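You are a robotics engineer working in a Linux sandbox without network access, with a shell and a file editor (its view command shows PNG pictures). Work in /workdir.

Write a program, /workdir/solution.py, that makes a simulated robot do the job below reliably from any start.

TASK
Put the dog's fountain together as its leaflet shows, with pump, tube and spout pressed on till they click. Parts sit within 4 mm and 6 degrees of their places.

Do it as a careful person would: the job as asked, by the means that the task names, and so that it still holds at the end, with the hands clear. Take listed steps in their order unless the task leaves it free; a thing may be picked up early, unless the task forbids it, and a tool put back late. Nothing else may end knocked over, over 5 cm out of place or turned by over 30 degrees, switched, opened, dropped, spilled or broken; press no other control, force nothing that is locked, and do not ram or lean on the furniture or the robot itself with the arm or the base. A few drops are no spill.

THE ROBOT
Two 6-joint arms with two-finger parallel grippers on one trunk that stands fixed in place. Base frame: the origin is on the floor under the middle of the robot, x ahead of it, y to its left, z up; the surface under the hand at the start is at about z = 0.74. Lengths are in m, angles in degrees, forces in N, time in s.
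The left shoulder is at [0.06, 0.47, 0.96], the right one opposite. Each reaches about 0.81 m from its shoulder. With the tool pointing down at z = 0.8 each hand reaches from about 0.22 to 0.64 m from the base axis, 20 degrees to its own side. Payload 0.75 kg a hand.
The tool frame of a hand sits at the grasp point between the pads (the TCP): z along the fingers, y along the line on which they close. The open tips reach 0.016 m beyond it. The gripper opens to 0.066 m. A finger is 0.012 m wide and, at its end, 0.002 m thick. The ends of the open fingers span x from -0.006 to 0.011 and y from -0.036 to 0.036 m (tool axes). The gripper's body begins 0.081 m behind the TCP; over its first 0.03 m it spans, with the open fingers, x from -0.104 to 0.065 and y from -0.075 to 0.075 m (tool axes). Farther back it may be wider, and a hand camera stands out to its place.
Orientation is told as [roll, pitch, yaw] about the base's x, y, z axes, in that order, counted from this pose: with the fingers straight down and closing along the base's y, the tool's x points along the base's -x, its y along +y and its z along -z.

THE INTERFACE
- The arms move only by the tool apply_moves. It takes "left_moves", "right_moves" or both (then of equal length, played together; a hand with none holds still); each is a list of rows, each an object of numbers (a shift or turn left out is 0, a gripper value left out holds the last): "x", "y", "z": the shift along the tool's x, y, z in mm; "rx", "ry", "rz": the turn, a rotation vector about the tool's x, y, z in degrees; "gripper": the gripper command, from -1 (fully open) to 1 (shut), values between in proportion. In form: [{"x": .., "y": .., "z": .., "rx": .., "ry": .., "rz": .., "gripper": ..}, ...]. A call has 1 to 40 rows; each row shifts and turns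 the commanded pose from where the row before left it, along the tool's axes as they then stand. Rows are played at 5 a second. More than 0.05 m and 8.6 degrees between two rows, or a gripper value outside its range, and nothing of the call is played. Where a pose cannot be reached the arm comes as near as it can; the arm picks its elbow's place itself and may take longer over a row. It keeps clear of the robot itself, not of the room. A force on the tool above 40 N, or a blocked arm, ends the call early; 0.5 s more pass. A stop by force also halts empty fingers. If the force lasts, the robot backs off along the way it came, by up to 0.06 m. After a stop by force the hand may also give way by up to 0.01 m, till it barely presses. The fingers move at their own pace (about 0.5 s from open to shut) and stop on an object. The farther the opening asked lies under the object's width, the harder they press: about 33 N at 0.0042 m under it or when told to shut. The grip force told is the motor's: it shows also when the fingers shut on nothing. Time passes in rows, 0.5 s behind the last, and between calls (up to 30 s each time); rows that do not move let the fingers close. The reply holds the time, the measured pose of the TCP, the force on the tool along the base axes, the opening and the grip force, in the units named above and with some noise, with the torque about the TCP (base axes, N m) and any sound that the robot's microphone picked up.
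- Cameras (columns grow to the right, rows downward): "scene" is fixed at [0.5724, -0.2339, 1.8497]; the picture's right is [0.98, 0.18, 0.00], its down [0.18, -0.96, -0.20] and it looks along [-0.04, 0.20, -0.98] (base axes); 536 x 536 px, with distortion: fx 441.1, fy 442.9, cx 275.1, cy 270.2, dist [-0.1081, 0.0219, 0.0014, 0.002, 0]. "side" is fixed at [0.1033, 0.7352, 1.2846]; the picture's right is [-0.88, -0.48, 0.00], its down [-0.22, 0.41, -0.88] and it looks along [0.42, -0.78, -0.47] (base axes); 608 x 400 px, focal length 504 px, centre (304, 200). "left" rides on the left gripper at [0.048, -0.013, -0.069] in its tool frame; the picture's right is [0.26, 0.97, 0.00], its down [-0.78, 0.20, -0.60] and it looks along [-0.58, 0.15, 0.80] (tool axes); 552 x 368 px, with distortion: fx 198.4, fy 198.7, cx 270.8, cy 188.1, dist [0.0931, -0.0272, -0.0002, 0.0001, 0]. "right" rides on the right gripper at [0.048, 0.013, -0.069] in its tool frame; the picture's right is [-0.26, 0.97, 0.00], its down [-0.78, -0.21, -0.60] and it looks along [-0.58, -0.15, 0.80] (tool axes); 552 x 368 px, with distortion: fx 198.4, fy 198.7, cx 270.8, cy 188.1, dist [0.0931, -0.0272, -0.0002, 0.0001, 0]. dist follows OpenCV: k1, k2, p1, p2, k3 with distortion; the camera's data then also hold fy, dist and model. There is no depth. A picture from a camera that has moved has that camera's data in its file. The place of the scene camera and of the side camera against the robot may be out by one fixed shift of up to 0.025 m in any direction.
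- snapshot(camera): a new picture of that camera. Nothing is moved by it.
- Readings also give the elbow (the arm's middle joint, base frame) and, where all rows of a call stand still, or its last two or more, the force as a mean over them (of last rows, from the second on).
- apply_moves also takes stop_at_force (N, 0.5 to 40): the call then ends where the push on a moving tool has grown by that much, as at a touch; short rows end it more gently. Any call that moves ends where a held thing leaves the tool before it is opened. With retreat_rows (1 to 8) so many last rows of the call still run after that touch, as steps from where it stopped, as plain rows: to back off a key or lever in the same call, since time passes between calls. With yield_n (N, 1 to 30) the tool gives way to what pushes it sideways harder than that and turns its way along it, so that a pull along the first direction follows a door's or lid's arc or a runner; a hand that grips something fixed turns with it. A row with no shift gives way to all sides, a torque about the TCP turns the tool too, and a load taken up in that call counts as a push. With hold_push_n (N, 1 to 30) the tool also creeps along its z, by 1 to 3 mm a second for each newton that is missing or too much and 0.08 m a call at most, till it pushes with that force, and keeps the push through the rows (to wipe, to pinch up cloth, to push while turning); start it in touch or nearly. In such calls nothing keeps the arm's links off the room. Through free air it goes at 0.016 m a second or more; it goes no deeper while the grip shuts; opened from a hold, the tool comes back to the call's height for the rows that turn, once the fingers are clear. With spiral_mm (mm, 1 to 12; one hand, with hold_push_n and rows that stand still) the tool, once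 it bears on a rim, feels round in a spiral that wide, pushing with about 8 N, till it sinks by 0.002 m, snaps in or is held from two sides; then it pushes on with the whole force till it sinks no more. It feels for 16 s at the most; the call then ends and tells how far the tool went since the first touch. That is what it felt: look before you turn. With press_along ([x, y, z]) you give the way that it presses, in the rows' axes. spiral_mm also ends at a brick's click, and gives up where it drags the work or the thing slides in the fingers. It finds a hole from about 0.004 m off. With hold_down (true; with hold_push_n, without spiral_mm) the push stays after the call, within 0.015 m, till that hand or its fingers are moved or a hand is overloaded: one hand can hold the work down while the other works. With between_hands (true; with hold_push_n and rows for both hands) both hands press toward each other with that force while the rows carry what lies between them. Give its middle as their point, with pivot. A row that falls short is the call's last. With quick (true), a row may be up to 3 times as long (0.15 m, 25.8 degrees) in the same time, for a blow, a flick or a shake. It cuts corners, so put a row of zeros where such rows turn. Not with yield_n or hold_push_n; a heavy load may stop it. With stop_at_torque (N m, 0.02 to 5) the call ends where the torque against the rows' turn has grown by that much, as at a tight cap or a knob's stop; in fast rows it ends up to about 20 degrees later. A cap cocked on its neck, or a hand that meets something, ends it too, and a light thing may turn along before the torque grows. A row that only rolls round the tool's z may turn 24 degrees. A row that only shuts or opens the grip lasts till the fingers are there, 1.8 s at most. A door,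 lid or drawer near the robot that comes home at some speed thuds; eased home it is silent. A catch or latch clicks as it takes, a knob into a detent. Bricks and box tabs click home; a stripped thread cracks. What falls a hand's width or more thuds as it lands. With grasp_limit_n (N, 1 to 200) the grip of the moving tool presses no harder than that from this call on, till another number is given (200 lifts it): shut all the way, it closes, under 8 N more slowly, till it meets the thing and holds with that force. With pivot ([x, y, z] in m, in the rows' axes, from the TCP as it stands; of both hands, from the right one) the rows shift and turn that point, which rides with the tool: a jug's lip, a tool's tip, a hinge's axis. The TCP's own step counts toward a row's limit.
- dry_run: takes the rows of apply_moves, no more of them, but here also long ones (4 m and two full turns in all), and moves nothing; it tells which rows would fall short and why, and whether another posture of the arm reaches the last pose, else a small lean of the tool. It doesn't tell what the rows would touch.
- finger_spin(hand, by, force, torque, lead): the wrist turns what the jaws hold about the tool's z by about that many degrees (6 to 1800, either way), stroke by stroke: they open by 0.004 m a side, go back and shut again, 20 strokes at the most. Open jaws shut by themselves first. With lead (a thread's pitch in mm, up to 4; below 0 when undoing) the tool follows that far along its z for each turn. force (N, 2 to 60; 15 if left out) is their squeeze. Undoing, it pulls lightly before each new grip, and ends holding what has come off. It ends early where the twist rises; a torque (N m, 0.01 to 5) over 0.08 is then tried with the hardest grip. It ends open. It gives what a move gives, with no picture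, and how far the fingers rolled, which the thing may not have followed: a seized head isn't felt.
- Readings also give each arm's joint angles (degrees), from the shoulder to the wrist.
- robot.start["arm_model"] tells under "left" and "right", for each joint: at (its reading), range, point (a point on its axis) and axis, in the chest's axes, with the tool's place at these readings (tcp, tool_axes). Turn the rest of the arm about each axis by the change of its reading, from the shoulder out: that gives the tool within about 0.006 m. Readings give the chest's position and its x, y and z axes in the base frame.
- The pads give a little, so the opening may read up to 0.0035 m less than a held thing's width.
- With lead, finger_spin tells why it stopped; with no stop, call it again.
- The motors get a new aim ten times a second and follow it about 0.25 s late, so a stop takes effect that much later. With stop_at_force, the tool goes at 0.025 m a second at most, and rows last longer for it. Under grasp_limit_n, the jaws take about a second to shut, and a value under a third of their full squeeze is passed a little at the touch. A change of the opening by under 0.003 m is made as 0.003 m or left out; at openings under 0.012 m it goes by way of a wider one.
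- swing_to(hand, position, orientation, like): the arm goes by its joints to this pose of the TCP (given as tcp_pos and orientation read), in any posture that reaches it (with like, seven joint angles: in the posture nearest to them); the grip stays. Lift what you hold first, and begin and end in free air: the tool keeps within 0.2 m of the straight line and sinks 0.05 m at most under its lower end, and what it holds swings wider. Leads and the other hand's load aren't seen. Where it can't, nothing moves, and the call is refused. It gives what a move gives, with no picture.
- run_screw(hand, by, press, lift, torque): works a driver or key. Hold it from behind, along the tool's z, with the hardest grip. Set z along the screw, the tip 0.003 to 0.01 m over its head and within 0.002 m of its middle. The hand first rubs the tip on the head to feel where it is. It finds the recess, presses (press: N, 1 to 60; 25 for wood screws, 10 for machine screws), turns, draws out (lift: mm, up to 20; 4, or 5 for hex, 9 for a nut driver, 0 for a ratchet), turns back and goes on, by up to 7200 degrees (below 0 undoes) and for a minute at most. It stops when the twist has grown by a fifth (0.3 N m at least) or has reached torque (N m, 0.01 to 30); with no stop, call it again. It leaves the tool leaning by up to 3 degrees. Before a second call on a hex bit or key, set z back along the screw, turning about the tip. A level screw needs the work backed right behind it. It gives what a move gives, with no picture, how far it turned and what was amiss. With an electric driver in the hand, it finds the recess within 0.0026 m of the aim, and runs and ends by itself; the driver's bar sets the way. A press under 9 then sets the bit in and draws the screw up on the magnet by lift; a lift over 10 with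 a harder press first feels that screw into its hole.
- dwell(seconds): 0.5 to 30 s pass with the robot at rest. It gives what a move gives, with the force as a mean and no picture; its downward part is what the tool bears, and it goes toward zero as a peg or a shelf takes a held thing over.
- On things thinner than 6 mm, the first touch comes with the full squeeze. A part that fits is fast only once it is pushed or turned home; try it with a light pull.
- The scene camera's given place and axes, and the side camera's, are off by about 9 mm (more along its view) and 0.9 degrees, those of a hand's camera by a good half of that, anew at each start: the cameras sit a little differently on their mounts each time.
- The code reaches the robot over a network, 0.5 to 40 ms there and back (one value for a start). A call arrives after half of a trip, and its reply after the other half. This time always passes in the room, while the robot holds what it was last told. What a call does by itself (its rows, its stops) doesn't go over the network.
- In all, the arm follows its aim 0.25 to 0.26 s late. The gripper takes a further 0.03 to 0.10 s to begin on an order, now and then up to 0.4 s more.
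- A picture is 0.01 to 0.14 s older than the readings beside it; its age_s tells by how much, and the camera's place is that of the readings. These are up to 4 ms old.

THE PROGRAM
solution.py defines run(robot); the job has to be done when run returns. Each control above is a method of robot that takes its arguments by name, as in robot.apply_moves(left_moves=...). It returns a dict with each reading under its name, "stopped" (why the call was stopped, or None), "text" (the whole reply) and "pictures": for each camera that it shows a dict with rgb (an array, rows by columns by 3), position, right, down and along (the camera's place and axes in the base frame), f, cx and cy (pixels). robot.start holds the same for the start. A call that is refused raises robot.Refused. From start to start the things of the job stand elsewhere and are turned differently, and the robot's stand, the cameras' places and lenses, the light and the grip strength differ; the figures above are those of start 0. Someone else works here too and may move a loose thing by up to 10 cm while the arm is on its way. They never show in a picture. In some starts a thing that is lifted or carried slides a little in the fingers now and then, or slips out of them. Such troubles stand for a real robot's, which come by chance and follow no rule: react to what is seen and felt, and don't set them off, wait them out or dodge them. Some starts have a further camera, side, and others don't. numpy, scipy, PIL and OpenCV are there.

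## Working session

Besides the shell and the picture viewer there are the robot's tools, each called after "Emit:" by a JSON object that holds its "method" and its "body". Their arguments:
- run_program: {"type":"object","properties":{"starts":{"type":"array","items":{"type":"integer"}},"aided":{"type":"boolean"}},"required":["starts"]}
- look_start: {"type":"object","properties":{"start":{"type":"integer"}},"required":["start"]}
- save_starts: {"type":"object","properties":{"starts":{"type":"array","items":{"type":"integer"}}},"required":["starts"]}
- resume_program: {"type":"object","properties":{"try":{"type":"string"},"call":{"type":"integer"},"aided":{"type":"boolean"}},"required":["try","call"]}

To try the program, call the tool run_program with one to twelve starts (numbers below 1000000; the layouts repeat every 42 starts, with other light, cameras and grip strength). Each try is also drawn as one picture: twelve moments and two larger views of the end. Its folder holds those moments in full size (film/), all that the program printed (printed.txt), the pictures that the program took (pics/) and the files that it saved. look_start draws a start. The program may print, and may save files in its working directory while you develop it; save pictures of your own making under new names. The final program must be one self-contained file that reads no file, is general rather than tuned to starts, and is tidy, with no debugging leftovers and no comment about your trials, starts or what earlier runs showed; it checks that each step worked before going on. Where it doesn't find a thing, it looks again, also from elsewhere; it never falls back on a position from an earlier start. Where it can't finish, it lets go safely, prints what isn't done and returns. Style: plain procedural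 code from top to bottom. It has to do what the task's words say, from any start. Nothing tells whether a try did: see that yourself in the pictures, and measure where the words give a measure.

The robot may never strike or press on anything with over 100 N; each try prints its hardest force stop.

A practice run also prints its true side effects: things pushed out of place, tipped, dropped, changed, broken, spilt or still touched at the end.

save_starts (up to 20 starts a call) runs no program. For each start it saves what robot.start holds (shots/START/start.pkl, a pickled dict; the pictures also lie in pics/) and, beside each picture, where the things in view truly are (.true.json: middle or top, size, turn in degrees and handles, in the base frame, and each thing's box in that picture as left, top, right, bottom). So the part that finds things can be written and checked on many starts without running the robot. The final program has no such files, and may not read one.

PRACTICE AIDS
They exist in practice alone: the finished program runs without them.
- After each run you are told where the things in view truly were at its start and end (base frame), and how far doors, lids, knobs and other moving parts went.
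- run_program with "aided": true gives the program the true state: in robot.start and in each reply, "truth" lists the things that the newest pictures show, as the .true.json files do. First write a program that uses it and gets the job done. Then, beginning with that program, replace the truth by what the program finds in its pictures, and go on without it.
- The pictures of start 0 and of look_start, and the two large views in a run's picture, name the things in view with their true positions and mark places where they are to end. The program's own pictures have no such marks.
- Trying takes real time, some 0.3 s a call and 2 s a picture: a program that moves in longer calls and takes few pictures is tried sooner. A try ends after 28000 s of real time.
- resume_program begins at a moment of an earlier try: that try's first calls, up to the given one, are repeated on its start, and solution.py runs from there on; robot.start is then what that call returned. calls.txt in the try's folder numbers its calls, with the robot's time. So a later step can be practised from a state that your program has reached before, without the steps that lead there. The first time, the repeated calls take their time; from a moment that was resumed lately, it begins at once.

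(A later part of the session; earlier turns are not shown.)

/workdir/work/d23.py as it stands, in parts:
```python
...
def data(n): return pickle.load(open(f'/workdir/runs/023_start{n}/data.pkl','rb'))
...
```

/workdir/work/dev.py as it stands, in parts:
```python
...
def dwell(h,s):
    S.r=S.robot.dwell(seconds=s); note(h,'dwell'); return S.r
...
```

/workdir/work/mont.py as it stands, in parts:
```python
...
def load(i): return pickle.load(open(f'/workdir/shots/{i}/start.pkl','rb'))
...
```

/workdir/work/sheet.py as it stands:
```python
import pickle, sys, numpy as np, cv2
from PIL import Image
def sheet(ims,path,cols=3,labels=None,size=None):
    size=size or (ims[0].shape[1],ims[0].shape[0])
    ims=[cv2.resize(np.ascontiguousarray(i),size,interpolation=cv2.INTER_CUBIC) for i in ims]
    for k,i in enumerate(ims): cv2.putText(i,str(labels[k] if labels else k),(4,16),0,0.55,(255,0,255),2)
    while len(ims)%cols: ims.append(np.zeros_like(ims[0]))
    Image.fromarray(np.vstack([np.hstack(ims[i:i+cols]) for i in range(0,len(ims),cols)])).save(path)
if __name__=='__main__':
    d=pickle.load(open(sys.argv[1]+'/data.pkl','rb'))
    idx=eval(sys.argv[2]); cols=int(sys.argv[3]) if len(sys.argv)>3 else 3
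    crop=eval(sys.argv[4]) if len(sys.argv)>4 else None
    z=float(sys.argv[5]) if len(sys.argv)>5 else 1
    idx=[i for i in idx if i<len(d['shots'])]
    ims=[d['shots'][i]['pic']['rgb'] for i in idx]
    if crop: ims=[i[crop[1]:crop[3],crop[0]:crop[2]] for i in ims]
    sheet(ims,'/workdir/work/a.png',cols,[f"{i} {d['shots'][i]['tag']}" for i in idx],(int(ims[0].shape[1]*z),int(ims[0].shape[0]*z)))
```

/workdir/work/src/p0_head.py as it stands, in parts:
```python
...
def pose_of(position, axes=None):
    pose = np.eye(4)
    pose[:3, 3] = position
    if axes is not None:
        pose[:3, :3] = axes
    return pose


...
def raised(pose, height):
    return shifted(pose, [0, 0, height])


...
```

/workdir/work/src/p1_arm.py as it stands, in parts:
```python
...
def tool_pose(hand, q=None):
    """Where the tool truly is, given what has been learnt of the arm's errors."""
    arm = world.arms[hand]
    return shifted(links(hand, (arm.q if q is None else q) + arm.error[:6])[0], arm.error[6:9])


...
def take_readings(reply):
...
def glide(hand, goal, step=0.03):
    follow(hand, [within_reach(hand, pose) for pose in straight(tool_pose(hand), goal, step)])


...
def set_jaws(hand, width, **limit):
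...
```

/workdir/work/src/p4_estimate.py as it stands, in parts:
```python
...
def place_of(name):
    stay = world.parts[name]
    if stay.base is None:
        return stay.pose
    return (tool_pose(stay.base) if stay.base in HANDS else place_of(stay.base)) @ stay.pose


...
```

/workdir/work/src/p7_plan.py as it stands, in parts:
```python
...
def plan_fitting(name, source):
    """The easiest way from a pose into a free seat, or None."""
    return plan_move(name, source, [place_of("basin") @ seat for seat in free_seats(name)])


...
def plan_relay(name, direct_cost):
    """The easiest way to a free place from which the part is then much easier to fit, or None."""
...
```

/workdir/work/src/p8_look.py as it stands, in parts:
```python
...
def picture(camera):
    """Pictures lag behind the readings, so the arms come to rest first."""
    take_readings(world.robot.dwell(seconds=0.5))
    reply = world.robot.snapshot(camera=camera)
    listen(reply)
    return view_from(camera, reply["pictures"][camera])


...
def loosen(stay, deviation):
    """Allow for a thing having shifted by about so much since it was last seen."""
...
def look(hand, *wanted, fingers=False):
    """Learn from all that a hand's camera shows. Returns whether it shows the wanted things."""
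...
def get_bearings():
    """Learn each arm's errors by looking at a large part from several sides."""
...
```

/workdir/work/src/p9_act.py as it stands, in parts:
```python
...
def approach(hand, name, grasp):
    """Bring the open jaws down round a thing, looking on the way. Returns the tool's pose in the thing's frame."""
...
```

```bash
cd /workdir/work; cat src/p8_look.py src/p6_travel.py
```

```text
# ---------------------------------------------------------------- looking

# How a part may have moved since it was last seen: if loose; if in a hand or on the basin; at any time in a hand.
SHIFTS = [doubt(8, 1, 1, 4)]
SLIPS = [doubt(1, 1, 1, 11), doubt(1, 3, 9, 3), doubt(1, 9, 3, 3), doubt(4, 8, 12, 5)]
CREEP = np.r_[np.array([0.25, 0.15, 2.5]) * MM, np.array([0.5, 1.5, 1.5]) * DEG]


def picture(camera):
    """Pictures lag behind the readings, so the arms come to rest first."""
    take_readings(world.robot.dwell(seconds=0.5))
    reply = world.robot.snapshot(camera=camera)
    listen(reply)
    return view_from(camera, reply["pictures"][camera])


def is_expected(fit):
    return fit is not None and fit.surprise < 25


def resting_stay(name):
    """The stay that changes when this part is moved: a fitted part goes with the basin."""
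    return world.parts["basin" if name in world.done else name]


def loosen(stay, deviation):
    """Allow for a thing having shifted by about so much since it was last seen."""
    pose = stay.pose
    if stay.base is None:
        pose, at_rest = resting(stay.kind, pose)
        deviation = np.r_[deviation[:2], at_rest[2:5], deviation[5]]
    loosened = new_stay(stay.name, pose, deviation, stay.base)
    loosened.seen = stay.seen
    return loosened


def look(hand, *wanted, fingers=False):
    """Learn from all that a hand's camera shows. Returns whether it shows the wanted things."""
    view = picture(hand)
    if fingers:
        sight_fingers(view)
    eye, missing = camera_pose(view)[:3, 3], set(wanted)
    names = [name for name in PARTS if name in world.parts and world.parts[name].base in (None, "basin", hand)]
    for name in sorted(names, key=lambda name: np.linalg.norm(place_of(name)[:3, 3] - eye) ** 2 / SHAPES[kind_of(name)].half[0]):
        before, fit = dict(world.parts), sight(view, name)
        stay, mover = world.parts[name], resting_stay(name)
        for deviation in (SHIFTS if mover.base is None else SLIPS) if name in wanted else ():
            if not is_expected(fit):
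                loosen(mover, deviation)
                fit = sight(view, name)
        if is_expected(fit) and fit.matched > 15 and (stay.seen or stay.base or right_colour(view, stay.kind, fit.pose)):
            record(view, world.parts[name], fit)
            resting_stay(name).seen = True
            missing.discard(name)
            if fingers or name in wanted:
                solve(2)
        else:
            world.parts = before
    solve(2)
    for name in missing:
        resting_stay(name).seen = False
    return not missing


def look_at(hand, name, spin=0, lean=15, **options):
    take_turn(hand)
    travel(hand, viewpoint(hand, place_of(name)[:3, 3], spin, lean))
    return look(hand, name, **options)


def nearest_hand(place):
    return min(HANDS, key=lambda hand: distance_from(hand, place))


def fountain_top():
    """The large part by which the fountain shows from above."""
    return next((name for name in ("plate", "tray") if name in world.done), "basin")


def loose_parts():
    """The fountain as far as it is built, and the parts that are not yet fitted."""
    return [fountain_top()] + [name for name in PARTS[1:] if name not in world.done]


def overlook():
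    """With both arms out of the way, bring the loose parts' places up to date from the scene camera."""
    for hand in HANDS:
        park(hand)
    view = picture("scene")
    if "board" not in world.parts and not find_board(view):
        raise Trouble("the board is not in sight")
    gone = [name for name in loose_parts() if name not in world.parts or not is_expected(sight(view, name))]
    former = {name: world.parts.pop(name) for name in gone if name != fountain_top() and name in world.parts}
    for name in gone:
        if not find(view, name) and name in former:
            world.parts[name] = former[name]
            former[name].seen = False
    return view


def sweep(name, overview):
    """Search for a part with the hands' cameras: at the likely places, then all along the board."""
    places = changed_places(overview, world.overview)[:2] if world.overview else []
    places += [place_of("basin")[:2, 3]] if "basin" in world.parts else []
    places += list(spots(overview, name))[:3]
    places += [apply(place_of("board"), [x, y, 0])[:2] for y in (0.3, 0.1, -0.1, -0.3) for x in (-0.08, 0.08)]
    world.sweeps += 1
    for place in places:
        hand = nearest_hand(place)
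        take_turn(hand)
        travel(hand, viewpoint(hand, np.r_[place, BOARD_TOP], (-40, 0, 40)[world.sweeps % 3], 10, 0.26))
        if find(picture(hand), name, [place]):
            return
    raise Trouble(f"the {name} is not in sight")


def verify(name):
    """Whether a part has been seen from near by where it is taken to be, or can be seen there now."""
    if name not in world.parts:
        return False
    hand = nearest_hand(place_of(name)[:3, 3])
    return resting_stay(name).seen or look_at(hand, name) or look_at(hand, name, 40, 25)


def survey():
    """Make sure of where the loose parts are: found from above and seen from near by."""
    view = overlook()
    world.refuted.clear()
    for name in loose_parts():
        for _ in range(5):
            if verify(name):
                break
            if name in world.parts and name != fountain_top():
                world.refuted.append((kind_of(name), world.parts.pop(name).pose[:3, 3]))
            if name == fountain_top() or not find(view, name):
                sweep(name, view)
        else:
            raise Trouble(f"the {name} is not in sight")
    world.refuted.clear()
    world.overview = view


def get_bearings():
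    """Learn each arm's errors by looking at a large part from several sides."""
    overlook()
    for hand in HANDS:
        large = [name for name in ("tray", "plate", "basin") if name in world.parts]
        if not large:
            raise Trouble("the fountain's parts are not in sight")
        name = min(large, key=lambda name: distance_from(hand, place_of(name)[:3, 3]))
        for spin, lean in ((0, 15), (70, 0), (-45, 30)):
            look_at(hand, name, spin, lean, fingers=True)
        take_turn(hand)
        travel(hand, viewpoint(hand, apply(place_of("board"), [-0.06, 0, 0]), 0, 15))
        look(hand)
    survey()
    new_stay("peg", place_of("tube"), doubt(1, 1, 1, 1))
# ---------------------------------------------------------------- getting about

def held_by(hand):
    return next((name for name, stay in world.parts.items() if stay.base == hand), None)


def corners_of(name):
    return apply(place_of(name), SHAPES[kind_of(name)].hull)


def safe_height(hand):
    """The height of the TCP from which hand and load pass over everything."""
    load = held_by(hand)
    top = max([BOARD_TOP + SHAPES["tube"].height] + [corners_of(name)[:, 2].max() for name in world.parts if name != load])
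    hang = tool_pose(hand)[2, 3] - corners_of(load)[:, 2].min() if load else 0
    return top + max(hang, TIP) + 0.03


def rise(hand):
    now = tool_pose(hand)
    if now[2, 3] < safe_height(hand) - 8 * MM:
        glide(hand, raised(now, safe_height(hand) - now[2, 3]), 0.02)


def travel(hand, goal):
    """Up, across with the joints turning evenly, and down to the goal."""
    rise(hand)
    if world.arms[hand].adrift:
        anchor(hand)
    first, last = tool_pose(hand), within_reach(hand, raised(goal, max(0, safe_height(hand) - goal[2, 3])))
    start, end = world.arms[hand].q, joints_for(hand, last)
    count = int(max(gap_between(first, last)[0] / 0.035, np.abs(end - start).max() / (6 * DEG))) + 1
    poses = []
    for share in np.arange(1, count + 1) / count:
        pose = tool_pose(hand, start + share * (end - start))
        poses.append(within_reach(hand, raised(pose, first[2, 3] + share * (last[2, 3] - first[2, 3]) - pose[2, 3])))
    follow(hand, poses)
    if last[2, 3] > goal[2, 3]:
        glide(hand, goal, 0.02)


def park(hand):
    """Out of the way of the other arm and of the scene camera."""
    heading = np.sign(SHOULDER[hand][1]) * 25 * DEG
    pose = pose_of(SHOULDER[hand] + about_z(heading) @ [0.25, 0, 0.02], hand_axes(heading))
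    if gap_between(tool_pose(hand), pose)[0] > 0.06:
        travel(hand, pose)


def take_turn(hand):
    park(HANDS[1 - HANDS.index(hand)])


def viewpoint(hand, point, spin, lean, distance=0.24):
    """A pose from which the hand's camera sees a point clear of the fingers."""
    axes = hand_axes(bearing(hand, point) + spin * DEG, lean * DEG)
    pose = pose_of(point - axes @ (distance * unit(np.array([-0.22, 0, 1])) + mount(hand)[:3, 3]), axes)
    return within_reach(hand, raised(pose, max(0, safe_height(hand) + 0.01 - pose[2, 3])))


def distance_from(hand, point):
    return np.linalg.norm(np.asarray(point)[..., :2] - SHOULDER[hand][:2], axis=-1)
```

```bash
cd /workdir/runs; for d in 031_* 032_* 033_*; do echo "== $d $(grep -m1 'pick_up .* ring' $d/log.txt | cut -c8-40) $(awk '/insert .* ring/{print p; exit}{p=$0}' $d/log.txt | cut -c8-30)"; awk '/insert .* ring/{f=1;next} f&&/settle|jaws/{print} f&&/look.*off\[/{sub(/.*\| off/,"      off"); print; exit}' $d/log.txt | cut -c8-110 | sed 's/yaw.*ang//' | tr -s ' ' | tr '\n' '|'; echo; done
```

```text
== 031_start0 pick_up right ring lean 10 at [ 3 pick_up w=47.9
 settle True [0.2 0.3 0.4] 0.5 T[0.5 1.3] z41 t1| settle True [ 0.1 -0.5 0.2] 0.4 T[0.9 0.4] z34 t2|ff[-0.1 -0.5 18.1] t5.1 T[ 2.2 -0.1] z17 t16|
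== 031_start3 pick_up right ring lean -0 at [ 3 pick_up w=47.0
 settle True [-0.4 0. 0.5] 0.3 T[ 1. -0.1] z41 t1| settle True [ 0.2 -0.1 0.4] 0.3 T[0. 0.] z35 t1|ff[ 0.8 0. 11.5] t1.7 T[0. 0.] z11 t0|
== 031_start4 pick_up right ring lean 10 at [34 pick_up w=49.0
 settle True [-0.1 -0.4 -0.1] 0.5 T[-0.2 1. ] z41 t1| settle True [ 0. -0. -0.9] 0.4 T[-0.2 1. ] z33 t2|ff[ 0.7 -0.3 10.4] t3.6 T[-0.2 1. ] z11 t0|
== 031_start8 pick_up left ring lean 10 at [377 pick_up w=44.2
 settle True [0.3 0.2 0.4] 0.3 T[1. 0.] z40 t1| settle True [0.6 0.7 0.8] 0.2 T[1. 0.] z35 t1|ff[ 0.5 -0.3 11.3] t2.1 T[ 0. -1.] z11 t0|
== 032_start10 pick_up left ring lean 5 at [337. pick_up w=49.7
 settle True [-0.5 -0. -1.6] 0.3 T[-0.9 -0.3] z38 t2| settle True [-0.1 -0.2 -1.1] 0.2 T[-0.9 -0.3] z33 t2|ff[-0.9 0.4 10.9] t1.9 T[ 0.3 -0.9] z11 t0|
== 032_start12 pick_up left ring lean 10 at [387 pick_up w=44.5
 settle True [-0.2 0.4 0.4] 0.4 T[0. 0.] z40 t1| settle True [0.2 0.5 1. ] 1.1 T[0. 0.] z35 t2|ff[ 0.3 -0.1 11.2] t2.2 T[0. 0.] z11 t0|
== 032_start13 pick_up right ring lean 10 at [ 5 pick_up w=48.8
 settle True [ 0.1 -0.4 -0.8] 0.3 T[0. 0.] z39 t1| settle True [ 0.2 -0.6 0.3] 0.4 T[0. 0.] z35 t0|ff[-0.1 0.1 10.8] t2.2 T[ 1.1 -0.8] z11 t0|
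== 032_start14 pick_up right ring lean 10 at [32 pick_up w=49.8
 settle True [-0.2 -0.4 0.5] 0.4 T[0.9 0.4] z40 t1| settle True [-0.3 -0.1 0.7] 0.1 T[0.9 0.4] z35 t1|ff[ 0.4 -0.5 10.6] t2.7 T[-0.4 0.9] z11 t0|
== 032_start15 pick_up left ring lean 10 at [333 pick_up w=50.8
 settle True [ 0.2 0.1 -0.2] 0.2 T[0. 0.] z40 t1| settle True [ 0.3 -0.6 -0.7] 0.3 T[1. 0.2] z34 t1|ff[ 0.1 -3.2 19.9] t17.5 T[ 2.4 -1.5] z12 t20|
== 032_start16 pick_up left ring lean 10 at [273 pick_up w=51.3
 settle True [0. 0.5 0.7] 0.6 T[ 0.1 -1. ] z41 t1| settle True [-0.9 0.3 -0. ] 0.4 T[1. 0.1] z33 t2|ff[-1. 0.2 11.2] t1.8 T[-1. -0.1] z11 t0|
== 032_start22 pick_up right ring lean 10 at [ 3 pick_up w=49.9
 settle True [-0.3 -0.3 0. ] 0.2 T[-1. -0.2] z40 t2| settle True [-0.1 -0.3 -0.7] 0.1 T[-1. -0.2] z34 t0|ff[-0.7 -0.3 10.8] t2.3 T[0. 0.] z11 t0|
== 032_start4 pick_up right ring lean 10 at [34 pick_up w=44.3
 settle True [-0.5 -0.2 -0.5] 0.4 T[-1.2 0.8] z40 t1| settle True [0.6 0.5 1.4] 0.4 T[0. 0.] z36 t0|ff[ 0.7 -0.8 10.6] t2.9 T[0. 0.] z11 t0|
== 032_start6 pick_up right ring lean 10 at [ 4 pick_up w=47.7
 settle True [ 0.1 -0.2 -0.1] 0.5 T[-1. 0.2] z37 t1| settle True [ 0.3 -0.9 1.2] 0.4 T[-0.8 1.1] z34 t4|ff[ 0. 0. 11.] t0.0 T[ 0.2 14.1] z1 t43|
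== 032_start9 pick_up right ring lean 15 at [ 3 pick_up w=44.7
 settle True [ 0.1 0.2 -1.3] 0.5 T[0. 0.] z39 t1| settle True [-0.1 0.7 0.1] 0.4 T[-0.2 -1. ] z36 t1|ff[ 0. 0.1 10.6] t2.3 T[ 1. -0.2] z11 t0|
== 033_start15 pick_up left ring lean 10 at [334 pick_up w=52.1
 settle False [-0.5 -0.2 -2.3] 0.5 T[ 1.2 -0.7] z37 t1| settle True [0.3 0.5 0.1] 0.8 T[0. 0.] z34 t1| jaws 58.9 T[-1. -0.2] z11 t0| jaws 65.9 T[-1. -0.2] z11 t0|ff[ 0.4 -0.5 11.2] t2.0 T[-1. -0.2] z11 t0|
== 033_start17 pick_up right ring lean 10 at [ 2 pick_up w=50.4
 settle True [-0.3 0.3 0.6] 0.2 T[ 1. -0.2] z39 t2| settle True [ 0.3 -0.4 1.4] 0.0 T[ 0.5 -2.2] z38 t2| jaws 58.2 T[ 0.3 -3.1] z15 t18| jaws 66.0 T[-0.7 -2.9] z12 t21|ff[-0. -0.1 25.4] t19.0 T[-0.7 -2.9] z12 t21|
== 033_start18 pick_up right ring lean 5 at [344 pick_up w=41.6
 settle True [-0.3 0.2 1.2] 0.2 T[0. 0.] z39 t2| settle True [-0.4 0.3 0.8] 0.1 T[0. 0.] z34 t8| jaws 59.0 T[ 7.5 -4.8] z7 t36| jaws 65.8 T[ 6.5 -4.7] z7 t35|ff[-3.7 1.5 15.8] t3.1 T[ 6.5 -4.7] z7 t35|
== 033_start19 pick_up right ring lean 10 at [33 pick_up w=50.0
 settle True [0.2 0.1 1. ] 0.3 T[0. 0.] z42 t1| settle True [0.4 0.7 0.3] 0.3 T[0. 0.] z35 t1| jaws 58.8 T[-0.2 1. ] z11 t0| jaws 65.9 T[-0.2 1. ] z11 t0|ff[-0.4 -0.4 10.4] t2.8 T[-0.2 1. ] z11 t0|
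== 033_start2 pick_up right ring lean 5 at [ 36 pick_up w=49.0
 settle True [-0.1 -0.1 -2. ] 0.5 T[0.3 1. ] z39 t2| settle True [0.4 0.1 0.6] 0.5 T[0. 0.] z36 t2| jaws 59.0 T[-0.4 2.2] z15 t14| jaws 66.0 T[-0.4 2.2] z14 t14|ff[ 0.4 -0.9 16.8] t6.9 T[-0.4 2.2] z14 t14|
== 033_start22 pick_up right ring lean 10 at [ 3 pick_up w=50.2
 settle True [ 0.4 0.1 -0.6] 0.5 T[0. 0.] z40 t2| settle True [ 0.7 -0. -0.6] 0.6 T[0. 0.] z34 t1| jaws 58.0 T[1.7 1.4] z14 t15| jaws 66.0 T[1.7 1.4] z14 t15|ff[-0.4 -0.5 19.2] t12.8 T[1.7 1.4] z14 t15|
== 033_start6 pick_up right ring lean 10 at [ 4 pick_up w=46.2
 settle True [-0.2 -0.2 1.5] 0.4 T[0. 0.] z41 t2| settle True [ 0.3 -0.9 -0.1] 0.4 T[0.2 1. ] z33 t3| jaws 58.1 T[1.3 1.8] z19 t13| jaws 65.9 T[1.1 0.8] z17 t12|ff[ 1.3 -1.1 17.8] t5.4 T[1.1 0.8] z17 t12|
== 033_start7 pick_up right ring lean -5 at [33 pick_up w=42.2
 settle True [0. 0.3 1.6] 0.1 T[0. 0.] z42 t3| settle True [0.5 0.3 0.7] 0.4 T[ 0.1 -1. ] z35 t2| jaws 58.2 T[2. 0.2] z16 t16| jaws 66.0 T[2. 0.2] z14 t17|ff[ 2.8 -1.3 16.8] t5.5 T[2. 0.2] z14 t17|
```

```bash
cd /workdir/work; cat show.py; sed -n '/insert right ring/,$p' ../runs/033_start18/log.txt | grep -v settle | cut -c1-170 | head -50
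```

```text
# usage: show.py RUN:idx,idx RUN:idx ... [cols] [zoom=1] ; draws the fits of logged pictures into a.png
from lib import *
def show(items,cols=3,size=(460,306),crop=None,fits=True):
    ims=[];lab=[]
    for run,idx in items:
        D=pickle.load(open(glob.glob(f'/workdir/runs/{run}')[0]+'/data.pkl','rb'))
        for i in idx:
            d=D[i]; W.arms={h:SimpleNamespace(q=np.zeros(6),width=d.get('w',{}).get(h,.066),mount=d.get('mount',np.eye(4)),error=np.zeros(15)) for h in HANDS}
            v=view_from(d['cam'] if 'mount' in d else 'scene',d['pic'])
            im=draw(v,[(f[5],f[1],None) for f in d['fits']] if fits else [],2)
            if crop: im=im[2*crop[1]:2*crop[3],2*crop[0]:2*crop[2]]
            ims.append(im); lab.append(f"{run[-7:]} #{i} {d.get('tag','')}")
    sheet(ims,'/workdir/work/a.png',cols,lab,size)
if __name__=='__main__':
    items=[(a.split(':')[0],eval('['+a.split(':')[1]+']')) for a in sys.argv[1:] if ':' in a]
    kw=eval('dict('+','.join(a for a in sys.argv[1:] if '=' in a)+')'); show(items,**kw)
 170   insert right ring d=0.582
 174     look #31 r ok  basi:0.75/42/0[-0.1  0.2  0.3] ring:0.67/66/2[ 0.6  0.5 -1.1] pl pu | in[ 0.6  0.4 17.3] t0.2 T[0. 0.] z68 t2 T[503. -98. 787.] t0
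 177     look #32 r ok  ba ring:0.68/66/2[ 0.6  0.4 -1.1] pu | in[ 0.5  0.3 17.4] t0.3 T[ 0.9 -1.1] z41 t1
 185     jaws 59.0  T[ 7.5 -4.8] z7 t36
 187     jaws 65.8  T[ 6.5 -4.7] z7 t35
 190     look #33 r ok  ba pl ring:0.76/66/37[ 1.   2.8 10.9] ring:0.48/41/15[-2.8 -2.4  9.1] | off[-3.7  1.5 15.8] t3.1 T[ 6.5 -4.7] z7 t35
 190 >> Trouble: the ring does not sit right.
 190 regroup [58.2, 65.8]
 192 advance ring t=251 cpu=27
 195   tap_ring right 1.2 T[ 6.5 -4.7] z7 t35
 205     sink [-0.7  2.1  4.6] F[-9.7 -8.1 11.7]
 209     look #35 r ok  ba ring:0.55/47/27[-1.2 -0.8  2.2] ring:0.71/49/26[2.3 0.9 2.3] ring:0.55/47/11[-1.5 -0.9  4.5] pu tr | off[-1.   2.3 23.6] t6.6 T[ 1.7 -3.2] z11 
 209 >> Trouble: the ring does not sit right.
 209 regroup [66.0, 66.0]
 211 advance ring t=275 cpu=28
 214   tap_ring right 4.1 T[ 1.7 -3.2] z11 t23
 224     sink [ 1.8  3.4 16.9] F[-11.5  -9.    6.2]
 228     look #37 r ok  ba pl ring:0.52/26/18[-0.7 -0.5  6.8] pu | off[-0.5  1.8 17.4] t1.5 T[ 0.8 -2.1] z14 t17
 228 >> Trouble: the ring does not sit right.
 228 regroup [66.0, 65.5]
 230 advance ring t=298 cpu=28
 233   tap_ring right 4.0 T[ 0.8 -2.1] z14 t17
 245     sink [4.9 0.  5.6] F[-11.1  -7.3   5.8]
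 249     look #39 r ok  ba ring:0.60/31/9[-0.9  1.6 -3.1] pu tr se fi | off[ 5.7  4.3 14.6] t1.0 T[ 0.8 -2.1] z13 t16
 249 >> Trouble: the ring does not sit right.
 249 regroup [66.0, 65.8]
 251 advance ring t=324 cpu=29
 254   pick_up right ring lean 10 at [502.7 -93.4 764.6]
 259     look #41 r ok  ba ring:0.83/67/4[-0.2 -0.1  0.5] pu T[ 0.8 -2.1] z13 t16
 264     look #42 r ok  ba ring:0.75/63/2[ 0.2 -0.2  0.1] pu T[ 0.8 -2.1] z13 t16
 277     look #43 r ok  ring:0.63/55/5[ 0.2  0.  -0.3] ba pl pu tr | in[ 0.6 -1.1 19.1] t10.3 T[-3.6  4.4] z111 t8
 277   pick_up w=42.4
 277   insert right ring d=0.582
 281     look #44 r ok  basi:0.83/50/0[ 0.2 -0.4  0.3] ring:0.66/58/1[-0.1  0.3 -0.1] pu | in[ 0.5 -1.1 19. ] t0.5 T[-0.1 -1. ] z67 t2 T[503. -98. 787.] t0
 284     look #45 r ok  ba ring:0.66/57/0[-0.1  0.2 -0. ] pu | in[ 0.4 -1.1 19. ] t0.5 T[-0.2 -2. ] z41 t2
 292     jaws 58.0  T[  9.6 -14.1] z-2 t49
 294     jaws 66.0  T[  9.6 -14.1] z-2 t49
 297     look #46 r MISSING  ba pl | off[ 0.  0. 11.] t0.0 T[  9.6 -14.1] z-2 t49
 300     look #47 r ok  ba pl ring:0.76/42/99[3.5 0.3 9.3] ring:0.66/41/16[-1.4 -1.1  3.5] tr se | off[-5.5 10.3 18.6] t21.3 T[  9.6 -14.1] z-2 t49
 300 >> Trouble: the ring does not sit right.
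 300 regroup [66.0, 66.0]
 302 advance ring t=382 cpu=33
 305   pick_up right ring lean 5 at [ 498.  -104.9  768.6]
 310     look #49 r ok  ba ring:0.65/67/7[-0.3 -0.1  0.6] tr T[  9.6 -14.1] z-2 t49
 325     look #50 r ok  ba ring:0.68/63/2[-0.3  0.  -0.2] pl T[  9.6 -14.1] z-2 t49
 345     sink [ 1.3 -4.1 31.7] F[-5.1 -5.6 16.6]
 345 >> Trouble: the fingers do not get down round the ring.
 345 regroup [66.0, 66.0]
 348 advance ring t=432 cpu=35
 351   pick_up right ring lean -40 at [ 501.1 -104.6  778.6]
```

```bash
cd /workdir/runs; for d in 009* 010* 011* 012* 013* 014* 015* 016* 017* 018* 019* 020* 021* 022* 026* 027*; do echo "$d: $(grep -o "grasp_limit_n[^,}]*" $d/calls.txt | sort | uniq -c | tr '\n' ' ' | tr -s ' ')"; done; head -c 600 013_start11/calls.txt; cat ../work/hook_ring.py
```

```text
009_start10: 
009_start11: 
010_start10: 
011_start10: 
012_start10: 
012_start11: 
012_start12: 
013_start11: 
014_start11: 
015_start11: 
016_start11: 
017_start11: 
018_start11: 
019_start11: 
020_start11: 
021_start11: 
022_start11: 
026_start10: 
026_start5: 
027_start13: 
027_start5: 
1 0.8 s swing_to
2 1.5 s swing_to
3 3.5 s apply_moves
4 6.2 s apply_moves
5 6.2 s snapshot
6 6.9 s apply_moves
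7 9.2 s apply_moves
8 10.7 s apply_moves
9 11.8 s apply_moves
10 13.3 s apply_moves
11 13.3 s snapshot
12 15.0 s apply_moves
13 17.9 s apply_moves
14 19.4 s apply_moves
15 20.3 s apply_moves
16 21.2 s apply_moves
17 22.2 s apply_moves
18 23.1 s apply_moves
19 23.1 s snapshot
20 24.0 s apply_moves
21 25.0 s apply_moves
22 25.9 s apply_moves
23 26.8 s apply_moves
24 27.7 s apply_moves
25 28.6 s apply_moves
26 28.7 s snapshot
27 29.6 s apply_moves
28 30.5 s apply_moves
29 31.4 s apply_mo# ring experiments
class Done(BaseException): pass
def state(tag):
    take_readings(W.robot.dwell(seconds=0.5))
    h=S.hand; out(tag,tr('ring'),f'w={W.arms[h].width*1000:.1f}')
def ring_trials(name):
    plan=plan_fitting('ring',place_of('ring'))
    hand=S.hand=plan.hand; grasp=plan.grasp; seat=FITTINGS['ring'].seats[0]
    for trial,(nip,depth) in enumerate([(52.6,'top'),(52.6,'full'),(50,'top'),(52.6,'half'),(52.6,'top'),(52.6,'full')]):
        out('=======',nip,depth)
        approach(hand,'ring',grasp)
        for w in np.arange(nip+6.4,nip-.1,-3.2): set_jaws(hand,w*MM)
        take_readings(W.robot.dwell(seconds=2))
        held=inverse(tool_pose(hand))@place_of(name); held=shifted(held,[0,-apply(held,[0,0,.015])[1],0])
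        new_stay(name,held,doubt(1,.8,3,2),hand)
        glide(hand,raised(tool_pose(hand),0.03),0.005); rise(hand); check_hold(hand,name)
        target=plan_release(hand,name,[place_of('basin')@seat]); s=inverse(place_of('basin'))@target
        travel(hand,raised(aim(name,s),0.06)); check_hold(hand,name,'basin')
        glide(hand,raised(aim(name,s),.034),.01); check_hold(hand,name)
        goal,foot=aim(name,s),W.parts[name].pose[:3,3]
        settle(hand,raised(goal,.029),foot,.6*MM,2*MM,3*DEG); state('above')
        sink(hand,goal,foot,{'top':.024,'half':.014,'full':.001}[depth]); state('down'); out(miss(hand,goal,foot))
        for w in np.arange(nip+3.2,60,3.2): set_jaws(hand,w*MM)
        state('open'); set_jaws(hand,OPEN); state('wide')
        grasp=inverse(place_of('basin')@seat)@goal
        glide(hand,raised(tool_pose(hand),.05),.01)
        new_stay(name,place_of('basin')@seat,doubt(2,5,10,2)); look(hand,name)
        T=[t for t in S.truth if 'ring' in t['name']][0]
        for k in range(3):
            if T['tilt']<4 and T['foot_top_z'][0]<.7625: break
            up=place_of(name)[:3,2]; out('tamp',up*100,tilt_of(place_of(name))/DEG)
            heading=np.arctan2(up[1],up[0])+np.pi/2
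            tools=[pose_of(place_of('basin')[:3,3]+[0,0,.033],hand_axes(heading+f,l*DEG))@pose_of([-.002,0,-TIP]) for f in (0,np.pi) for l in (-10,0,10,20)]
            tool=min(tools,key=lambda t:effort(hand,t)); out('effort',effort(hand,tool))
            tip=np.array([.002,0,TIP]); set_jaws(hand,.047)
            travel(hand,raised(tool,.03)); settle(hand,raised(tool,.025),tip,1*MM,3*MM); sink(hand,tool,tip,0); state('tamped')
            glide(hand,raised(tool_pose(hand),.05),.01); set_jaws(hand,OPEN)
            new_stay(name,place_of('basin')@seat,doubt(2,5,10,2)); look(hand,name)
            T=[t for t in S.truth if 'ring' in t['name']][0]
        else: break
        new_stay(name,place_of('basin')@seat,doubt(1,1,1,1))
    raise Trouble('end')
_a=G['advance']
def a2(n):
    if n!='ring': return _a(n)
    checkpoint()
    try: ring_trials(n)
    except Trouble as t: out('>>',t)
    W.done+=list(ORDER[1:]); G['ORDER']=(); raise Done()
G['advance']=a2
_b=G['build']
def b2():
    try: _b()
    except Done: pass
G['build']=b2
```

```bash
cd /workdir/work; cat > hook.py <<'E'
# ring experiments
class Done(BaseException): pass
def T(): return [t for t in S.truth if 'ring' in t['name']][0]
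def state(tag,sec=.5):
    o=W.robot.dwell(seconds=sec); take_readings(o)
    h=S.hand; t=T(); out(tag,mm(t['centre']),'size',t.get('size'),'tilt',t['tilt'],'yaw',t['yaw'],f'w={W.arms[h].width*1000:.1f} F={o[h+"_grip_force"]}')
def trials():
    get_bearings()
    name='ring'
    plan=plan_fitting('ring',place_of('ring')) or plan_relay('ring',np.inf)
    hand=S.hand=plan.hand
    oo=G['opening_for']
    for force in (1,3,10,40):
        out('======= wall',force)
        G['opening_for']=lambda n:.026
        grasp=plan.grasp@pose_of([0,.0245,0])
        approach(hand,'ring',grasp); state('before')
        set_jaws(hand,0,grasp_limit_n=force)
        for _ in range(4): state('shut')
        glide(hand,raised(tool_pose(hand),0.03),0.005); state('up'); picture(hand)
        glide(hand,raised(tool_pose(hand),-0.03),0.005); state('down')
        set_jaws(hand,.026); state('open'); glide(hand,raised(tool_pose(hand),0.05),0.01)
        loosen(W.parts['ring'],SHIFTS[0]); look(hand,'ring')
    G['opening_for']=oo
    for force in (1,1.5):
        out('======= outer',force)
        approach(hand,'ring',plan.grasp); state('before')
        set_jaws(hand,0,grasp_limit_n=force)
        for _ in range(5): state('shut')
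        glide(hand,raised(tool_pose(hand),0.03),0.005); state('up'); picture(hand)
        for w in (.0535,.0566):
            set_jaws(hand,w); state(f'w{w}'); state('');  picture(hand)
        set_jaws(hand,OPEN); state('open'); glide(hand,raised(tool_pose(hand),0.03),0.01)
        loosen(W.parts['ring'],SHIFTS[0]); look(hand,'ring')
def b2():
    try: trials()
    except Trouble as t: out('>>',t)
G['build']=b2
E
```

```text
(no output)
```

Emit:
{"method": "run_program", "body": {"starts": [6], "aided": true}}

```text
start 6: the program ran to its end; ended at 277 s after 240 calls; force stops 0; side effects: none; picture: runs/034_start6/film.png
truly, at the start (base frame, m): fountain basin middle [0.603, -0.22, 0.787], turned -171.0 degrees; foam ring middle [0.406, -0.562, 0.761], turned 131.0 degrees; filter tray middle [0.567, 0.004, 0.762], turned -153.0 degrees; carbon filter middle [0.36, 0.054, 0.757], turned -53.0 degrees; carbon filter middle [0.336, -0.057, 0.757], turned -44.0 degrees; drinking plate middle [0.571, -0.529, 0.762], turned 108.0 degrees; water pump middle [0.34, -0.176, 0.77], turned 115.0 degrees; riser tube middle [0.369, -0.364, 0.788], turned -89.0 degrees; spout cap middle [0.326, -0.306, 0.763], turned 180.0 degrees; beige work board middle [0.469, -0.278, 0.749], turned -89.0 degrees
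truly, at the end (base frame, m): fountain basin middle [0.603, -0.22, 0.787], turned -171.0 degrees; foam ring middle [0.426, -0.579, 0.761], turned 133.0 degrees; filter tray middle [0.567, 0.004, 0.762], turned -153.0 degrees; carbon filter middle [0.36, 0.054, 0.757], turned -53.0 degrees; carbon filter middle [0.336, -0.057, 0.757], turned -44.0 degrees; drinking plate middle [0.571, -0.529, 0.762], turned 108.0 degrees; water pump middle [0.34, -0.176, 0.77], turned 115.0 degrees; riser tube middle [0.369, -0.364, 0.788], turned -89.0 degrees; spout cap middle [0.326, -0.306, 0.763], turned 180.0 degrees; folded blue shorts middle [0.462, 0.445, 0.764], turned -89.0 degrees; folded grey shorts middle [0.454, 0.442, 0.748], turned -91.0 degrees; beige work board middle [0.469, -0.278, 0.749], turned -89.0 degrees
```

```bash
cd /workdir/work; sed -n '/=======/,$p' ../runs/034_start6/log.txt | grep -v 'look' | cut -c1-150
```

```text
  37 ======= wall 1
  51 before [ 406. -562.  761.] size [0.058, 0.055, 0.022] tilt 0 yaw 131.0 w=25.9 F=0.1
  53 shut [ 407. -563.  762.] size [0.058, 0.055, 0.022] tilt 2 yaw 131.0 w=5.6 F=2.7
  54 shut [ 407. -563.  762.] size [0.058, 0.055, 0.022] tilt 2 yaw 131.0 w=5.6 F=3.0
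  55 shut [ 407. -563.  762.] size [0.058, 0.055, 0.022] tilt 1 yaw 131.0 w=5.6 F=2.3
  56 shut [ 407. -563.  762.] size [0.058, 0.055, 0.022] tilt 1 yaw 131.0 w=5.6 F=2.9
  58 up [ 410. -564.  793.] size [0.058, 0.055, 0.022] tilt 2 yaw 131.0 w=5.6 F=3.0
  62 down [ 410. -564.  763.] size [0.058, 0.055, 0.022] tilt 2 yaw 131.0 w=5.6 F=2.6
  64 open [ 410. -563.  761.] size [0.058, 0.055, 0.022] tilt 0 yaw 132.0 w=25.5 F=0.2
  67 ======= wall 3
  82 before [ 410. -563.  761.] size [0.058, 0.055, 0.022] tilt 0 yaw 132.0 w=25.5 F=0.1
  84 shut [ 410. -564.  761.] size [0.058, 0.055, 0.022] tilt 0 yaw 134.0 w=6.3 F=2.1
  85 shut [ 411. -564.  762.] size [0.058, 0.055, 0.022] tilt 1 yaw 133.0 w=5.2 F=2.2
  86 shut [ 410. -564.  761.] size [0.058, 0.055, 0.022] tilt 1 yaw 133.0 w=5.2 F=3.1
  87 shut [ 410. -564.  761.] size [0.058, 0.055, 0.022] tilt 1 yaw 133.0 w=5.2 F=3.0
  89 up [ 412. -565.  792.] size [0.058, 0.055, 0.022] tilt 1 yaw 133.0 w=5.2 F=2.2
  93 down [ 414. -565.  762.] size [0.058, 0.055, 0.022] tilt 1 yaw 133.0 w=5.2 F=2.3
  95 open [ 414. -565.  761.] size [0.058, 0.055, 0.022] tilt 0 yaw 133.0 w=26.3 F=0.0
  98 ======= wall 10
 114 before [ 414. -565.  761.] size [0.058, 0.055, 0.022] tilt 0 yaw 133.0 w=26.3 F=0.1
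 116 shut [ 415. -565.  761.] size [0.058, 0.055, 0.022] tilt 1 yaw 136.0 w=4.1 F=7.5
 117 shut [ 416. -565.  761.] size [0.058, 0.055, 0.022] tilt 0 yaw 136.0 w=3.7 F=9.2
 118 shut [ 416. -565.  761.] size [0.058, 0.055, 0.022] tilt 0 yaw 136.0 w=3.7 F=8.3
 119 shut [ 416. -565.  761.] size [0.058, 0.055, 0.022] tilt 0 yaw 136.0 w=3.3 F=8.9
 121 up [ 418. -566.  792.] size [0.058, 0.055, 0.022] tilt 0 yaw 136.0 w=3.7 F=7.7
 125 down [ 418. -566.  761.] size [0.058, 0.055, 0.022] tilt 1 yaw 136.0 w=3.3 F=7.9
 127 open [ 418. -566.  761.] size [0.058, 0.055, 0.022] tilt 0 yaw 136.0 w=25.5 F=0.0
 130 ======= wall 40
 144 before [ 418. -566.  761.] size [0.058, 0.055, 0.022] tilt 0 yaw 136.0 w=25.5 F=0.0
 146 shut [ 418. -566.  761.] size [0.058, 0.055, 0.022] tilt 0 yaw 137.0 w=2.2 F=33.0
 147 shut [ 418. -566.  761.] size [0.058, 0.055, 0.022] tilt 0 yaw 137.0 w=1.9 F=33.1
 148 shut [ 418. -566.  761.] size [0.058, 0.055, 0.022] tilt 0 yaw 137.0 w=1.9 F=33.1
 149 shut [ 418. -566.  761.] size [0.058, 0.055, 0.022] tilt 0 yaw 137.0 w=1.9 F=33.1
 151 up [ 420. -567.  791.] size [0.058, 0.055, 0.022] tilt 0 yaw 137.0 w=1.9 F=33.2
 155 down [ 421. -568.  762.] size [0.058, 0.055, 0.022] tilt 1 yaw 137.0 w=1.9 F=33.6
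 157 open [ 418. -577.  762.] size [0.058, 0.055, 0.022] tilt 3 yaw 134.0 w=26.3 F=1.2
 160 ======= outer 1
 175 before [ 418. -576.  761.] size [0.058, 0.055, 0.022] tilt 0 yaw 132.0 w=65.9 F=0.0
 177 shut [ 419. -577.  761.] size [0.058, 0.055, 0.022] tilt 0 yaw 133.0 w=50.3 F=3.0
 178 shut [ 419. -577.  761.] size [0.058, 0.055, 0.022] tilt 0 yaw 133.0 w=50.0 F=1.2
 179 shut [ 419. -577.  761.] size [0.058, 0.055, 0.022] tilt 0 yaw 133.0 w=50.0 F=1.2
 180 shut [ 419. -577.  761.] size [0.058, 0.055, 0.022] tilt 0 yaw 133.0 w=50.0 F=0.9
 181 shut [ 419. -577.  761.] size [0.058, 0.055, 0.022] tilt 0 yaw 133.0 w=50.0 F=0.8
 183 up [ 422. -578.  791.] size [0.058, 0.055, 0.022] tilt 1 yaw 133.0 w=50.0 F=1.4
 187 w0.0535 [ 422. -579.  761.] size [0.058, 0.055, 0.022] tilt 0 yaw 133.0 w=53.6 F=0.0
 188  [ 422. -579.  761.] size [0.058, 0.055, 0.022] tilt 0 yaw 133.0 w=53.6 F=0.1
 192 w0.0566 [ 422. -579.  761.] size [0.058, 0.055, 0.022] tilt 0 yaw 133.0 w=57.0 F=0.1
 193  [ 422. -579.  761.] size [0.058, 0.055, 0.022] tilt 0 yaw 133.0 w=57.0 F=0.1
 197 open [ 422. -579.  761.] size [0.058, 0.055, 0.022] tilt 0 yaw 133.0 w=65.9 F=0.0
 200 ======= outer 1.5
 215 before [ 422. -579.  761.] size [0.058, 0.055, 0.022] tilt 0 yaw 133.0 w=65.9 F=0.1
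 217 shut [ 422. -579.  761.] size [0.058, 0.055, 0.022] tilt 0 yaw 133.0 w=49.2 F=10.6
 218 shut [ 422. -578.  761.] size [0.058, 0.055, 0.022] tilt 0 yaw 133.0 w=43.7 F=9.3
 219 shut [ 423. -578.  761.] size [0.058, 0.055, 0.022] tilt 0 yaw 133.0 w=42.2 F=9.3
 220 shut [ 423. -578.  761.] size [0.058, 0.055, 0.022] tilt 0 yaw 133.0 w=38.9 F=7.9
 221 shut [ 423. -578.  761.] size [0.058, 0.055, 0.022] tilt 0 yaw 133.0 w=38.1 F=11.2
 223 up [ 425. -579.  791.] size [0.058, 0.055, 0.022] tilt 0 yaw 133.0 w=39.6 F=4.6
 227 w0.0535 [ 426. -579.  761.] size [0.058, 0.055, 0.022] tilt 0 yaw 133.0 w=53.6 F=0.1
 228  [ 426. -579.  761.] size [0.058, 0.055, 0.022] tilt 0 yaw 133.0 w=53.6 F=0.1
 232 w0.0566 [ 426. -579.  761.] size [0.058, 0.055, 0.022] tilt 0 yaw 133.0 w=56.6 F=0.1
 233  [ 426. -579.  761.] size [0.058, 0.055, 0.022] tilt 0 yaw 133.0 w=56.6 F=0.1
 237 open [ 426. -579.  761.] size [0.058, 0.055, 0.022] tilt 0 yaw 133.0 w=65.5 F=0.1
 240 end t=277 real=246 cpu=18
```

```bash
cd /workdir/work; python3 - <<'E'
from lib import *
D=pickle.load(open('../runs/034_start6/data.pkl','rb'))
ims=[];lab=[]
for i,d in enumerate(D):
    if d['n'] in (60,91,123,153,185,190,225,230):
        im=(255*(d['pic']['rgb']/255.)**.6).astype(np.uint8)[60:280,130:420]; ims.append(cv2.resize(im,None,fx=2,fy=2,interpolation=cv2.INTER_CUBIC)); lab.append(str(d['n']))
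print([d['n'] for d in D])
sheet(ims,'a.png',4,lab,(348,264))
E
```

```text
[6, 9, 12, 15, 18, 22, 25, 28, 31, 34, 37, 43, 46, 60, 67, 73, 76, 91, 98, 104, 108, 123, 130, 136, 139, 153, 160, 166, 169, 185, 190, 195, 200, 206, 209, 225, 230, 235, 240]
```

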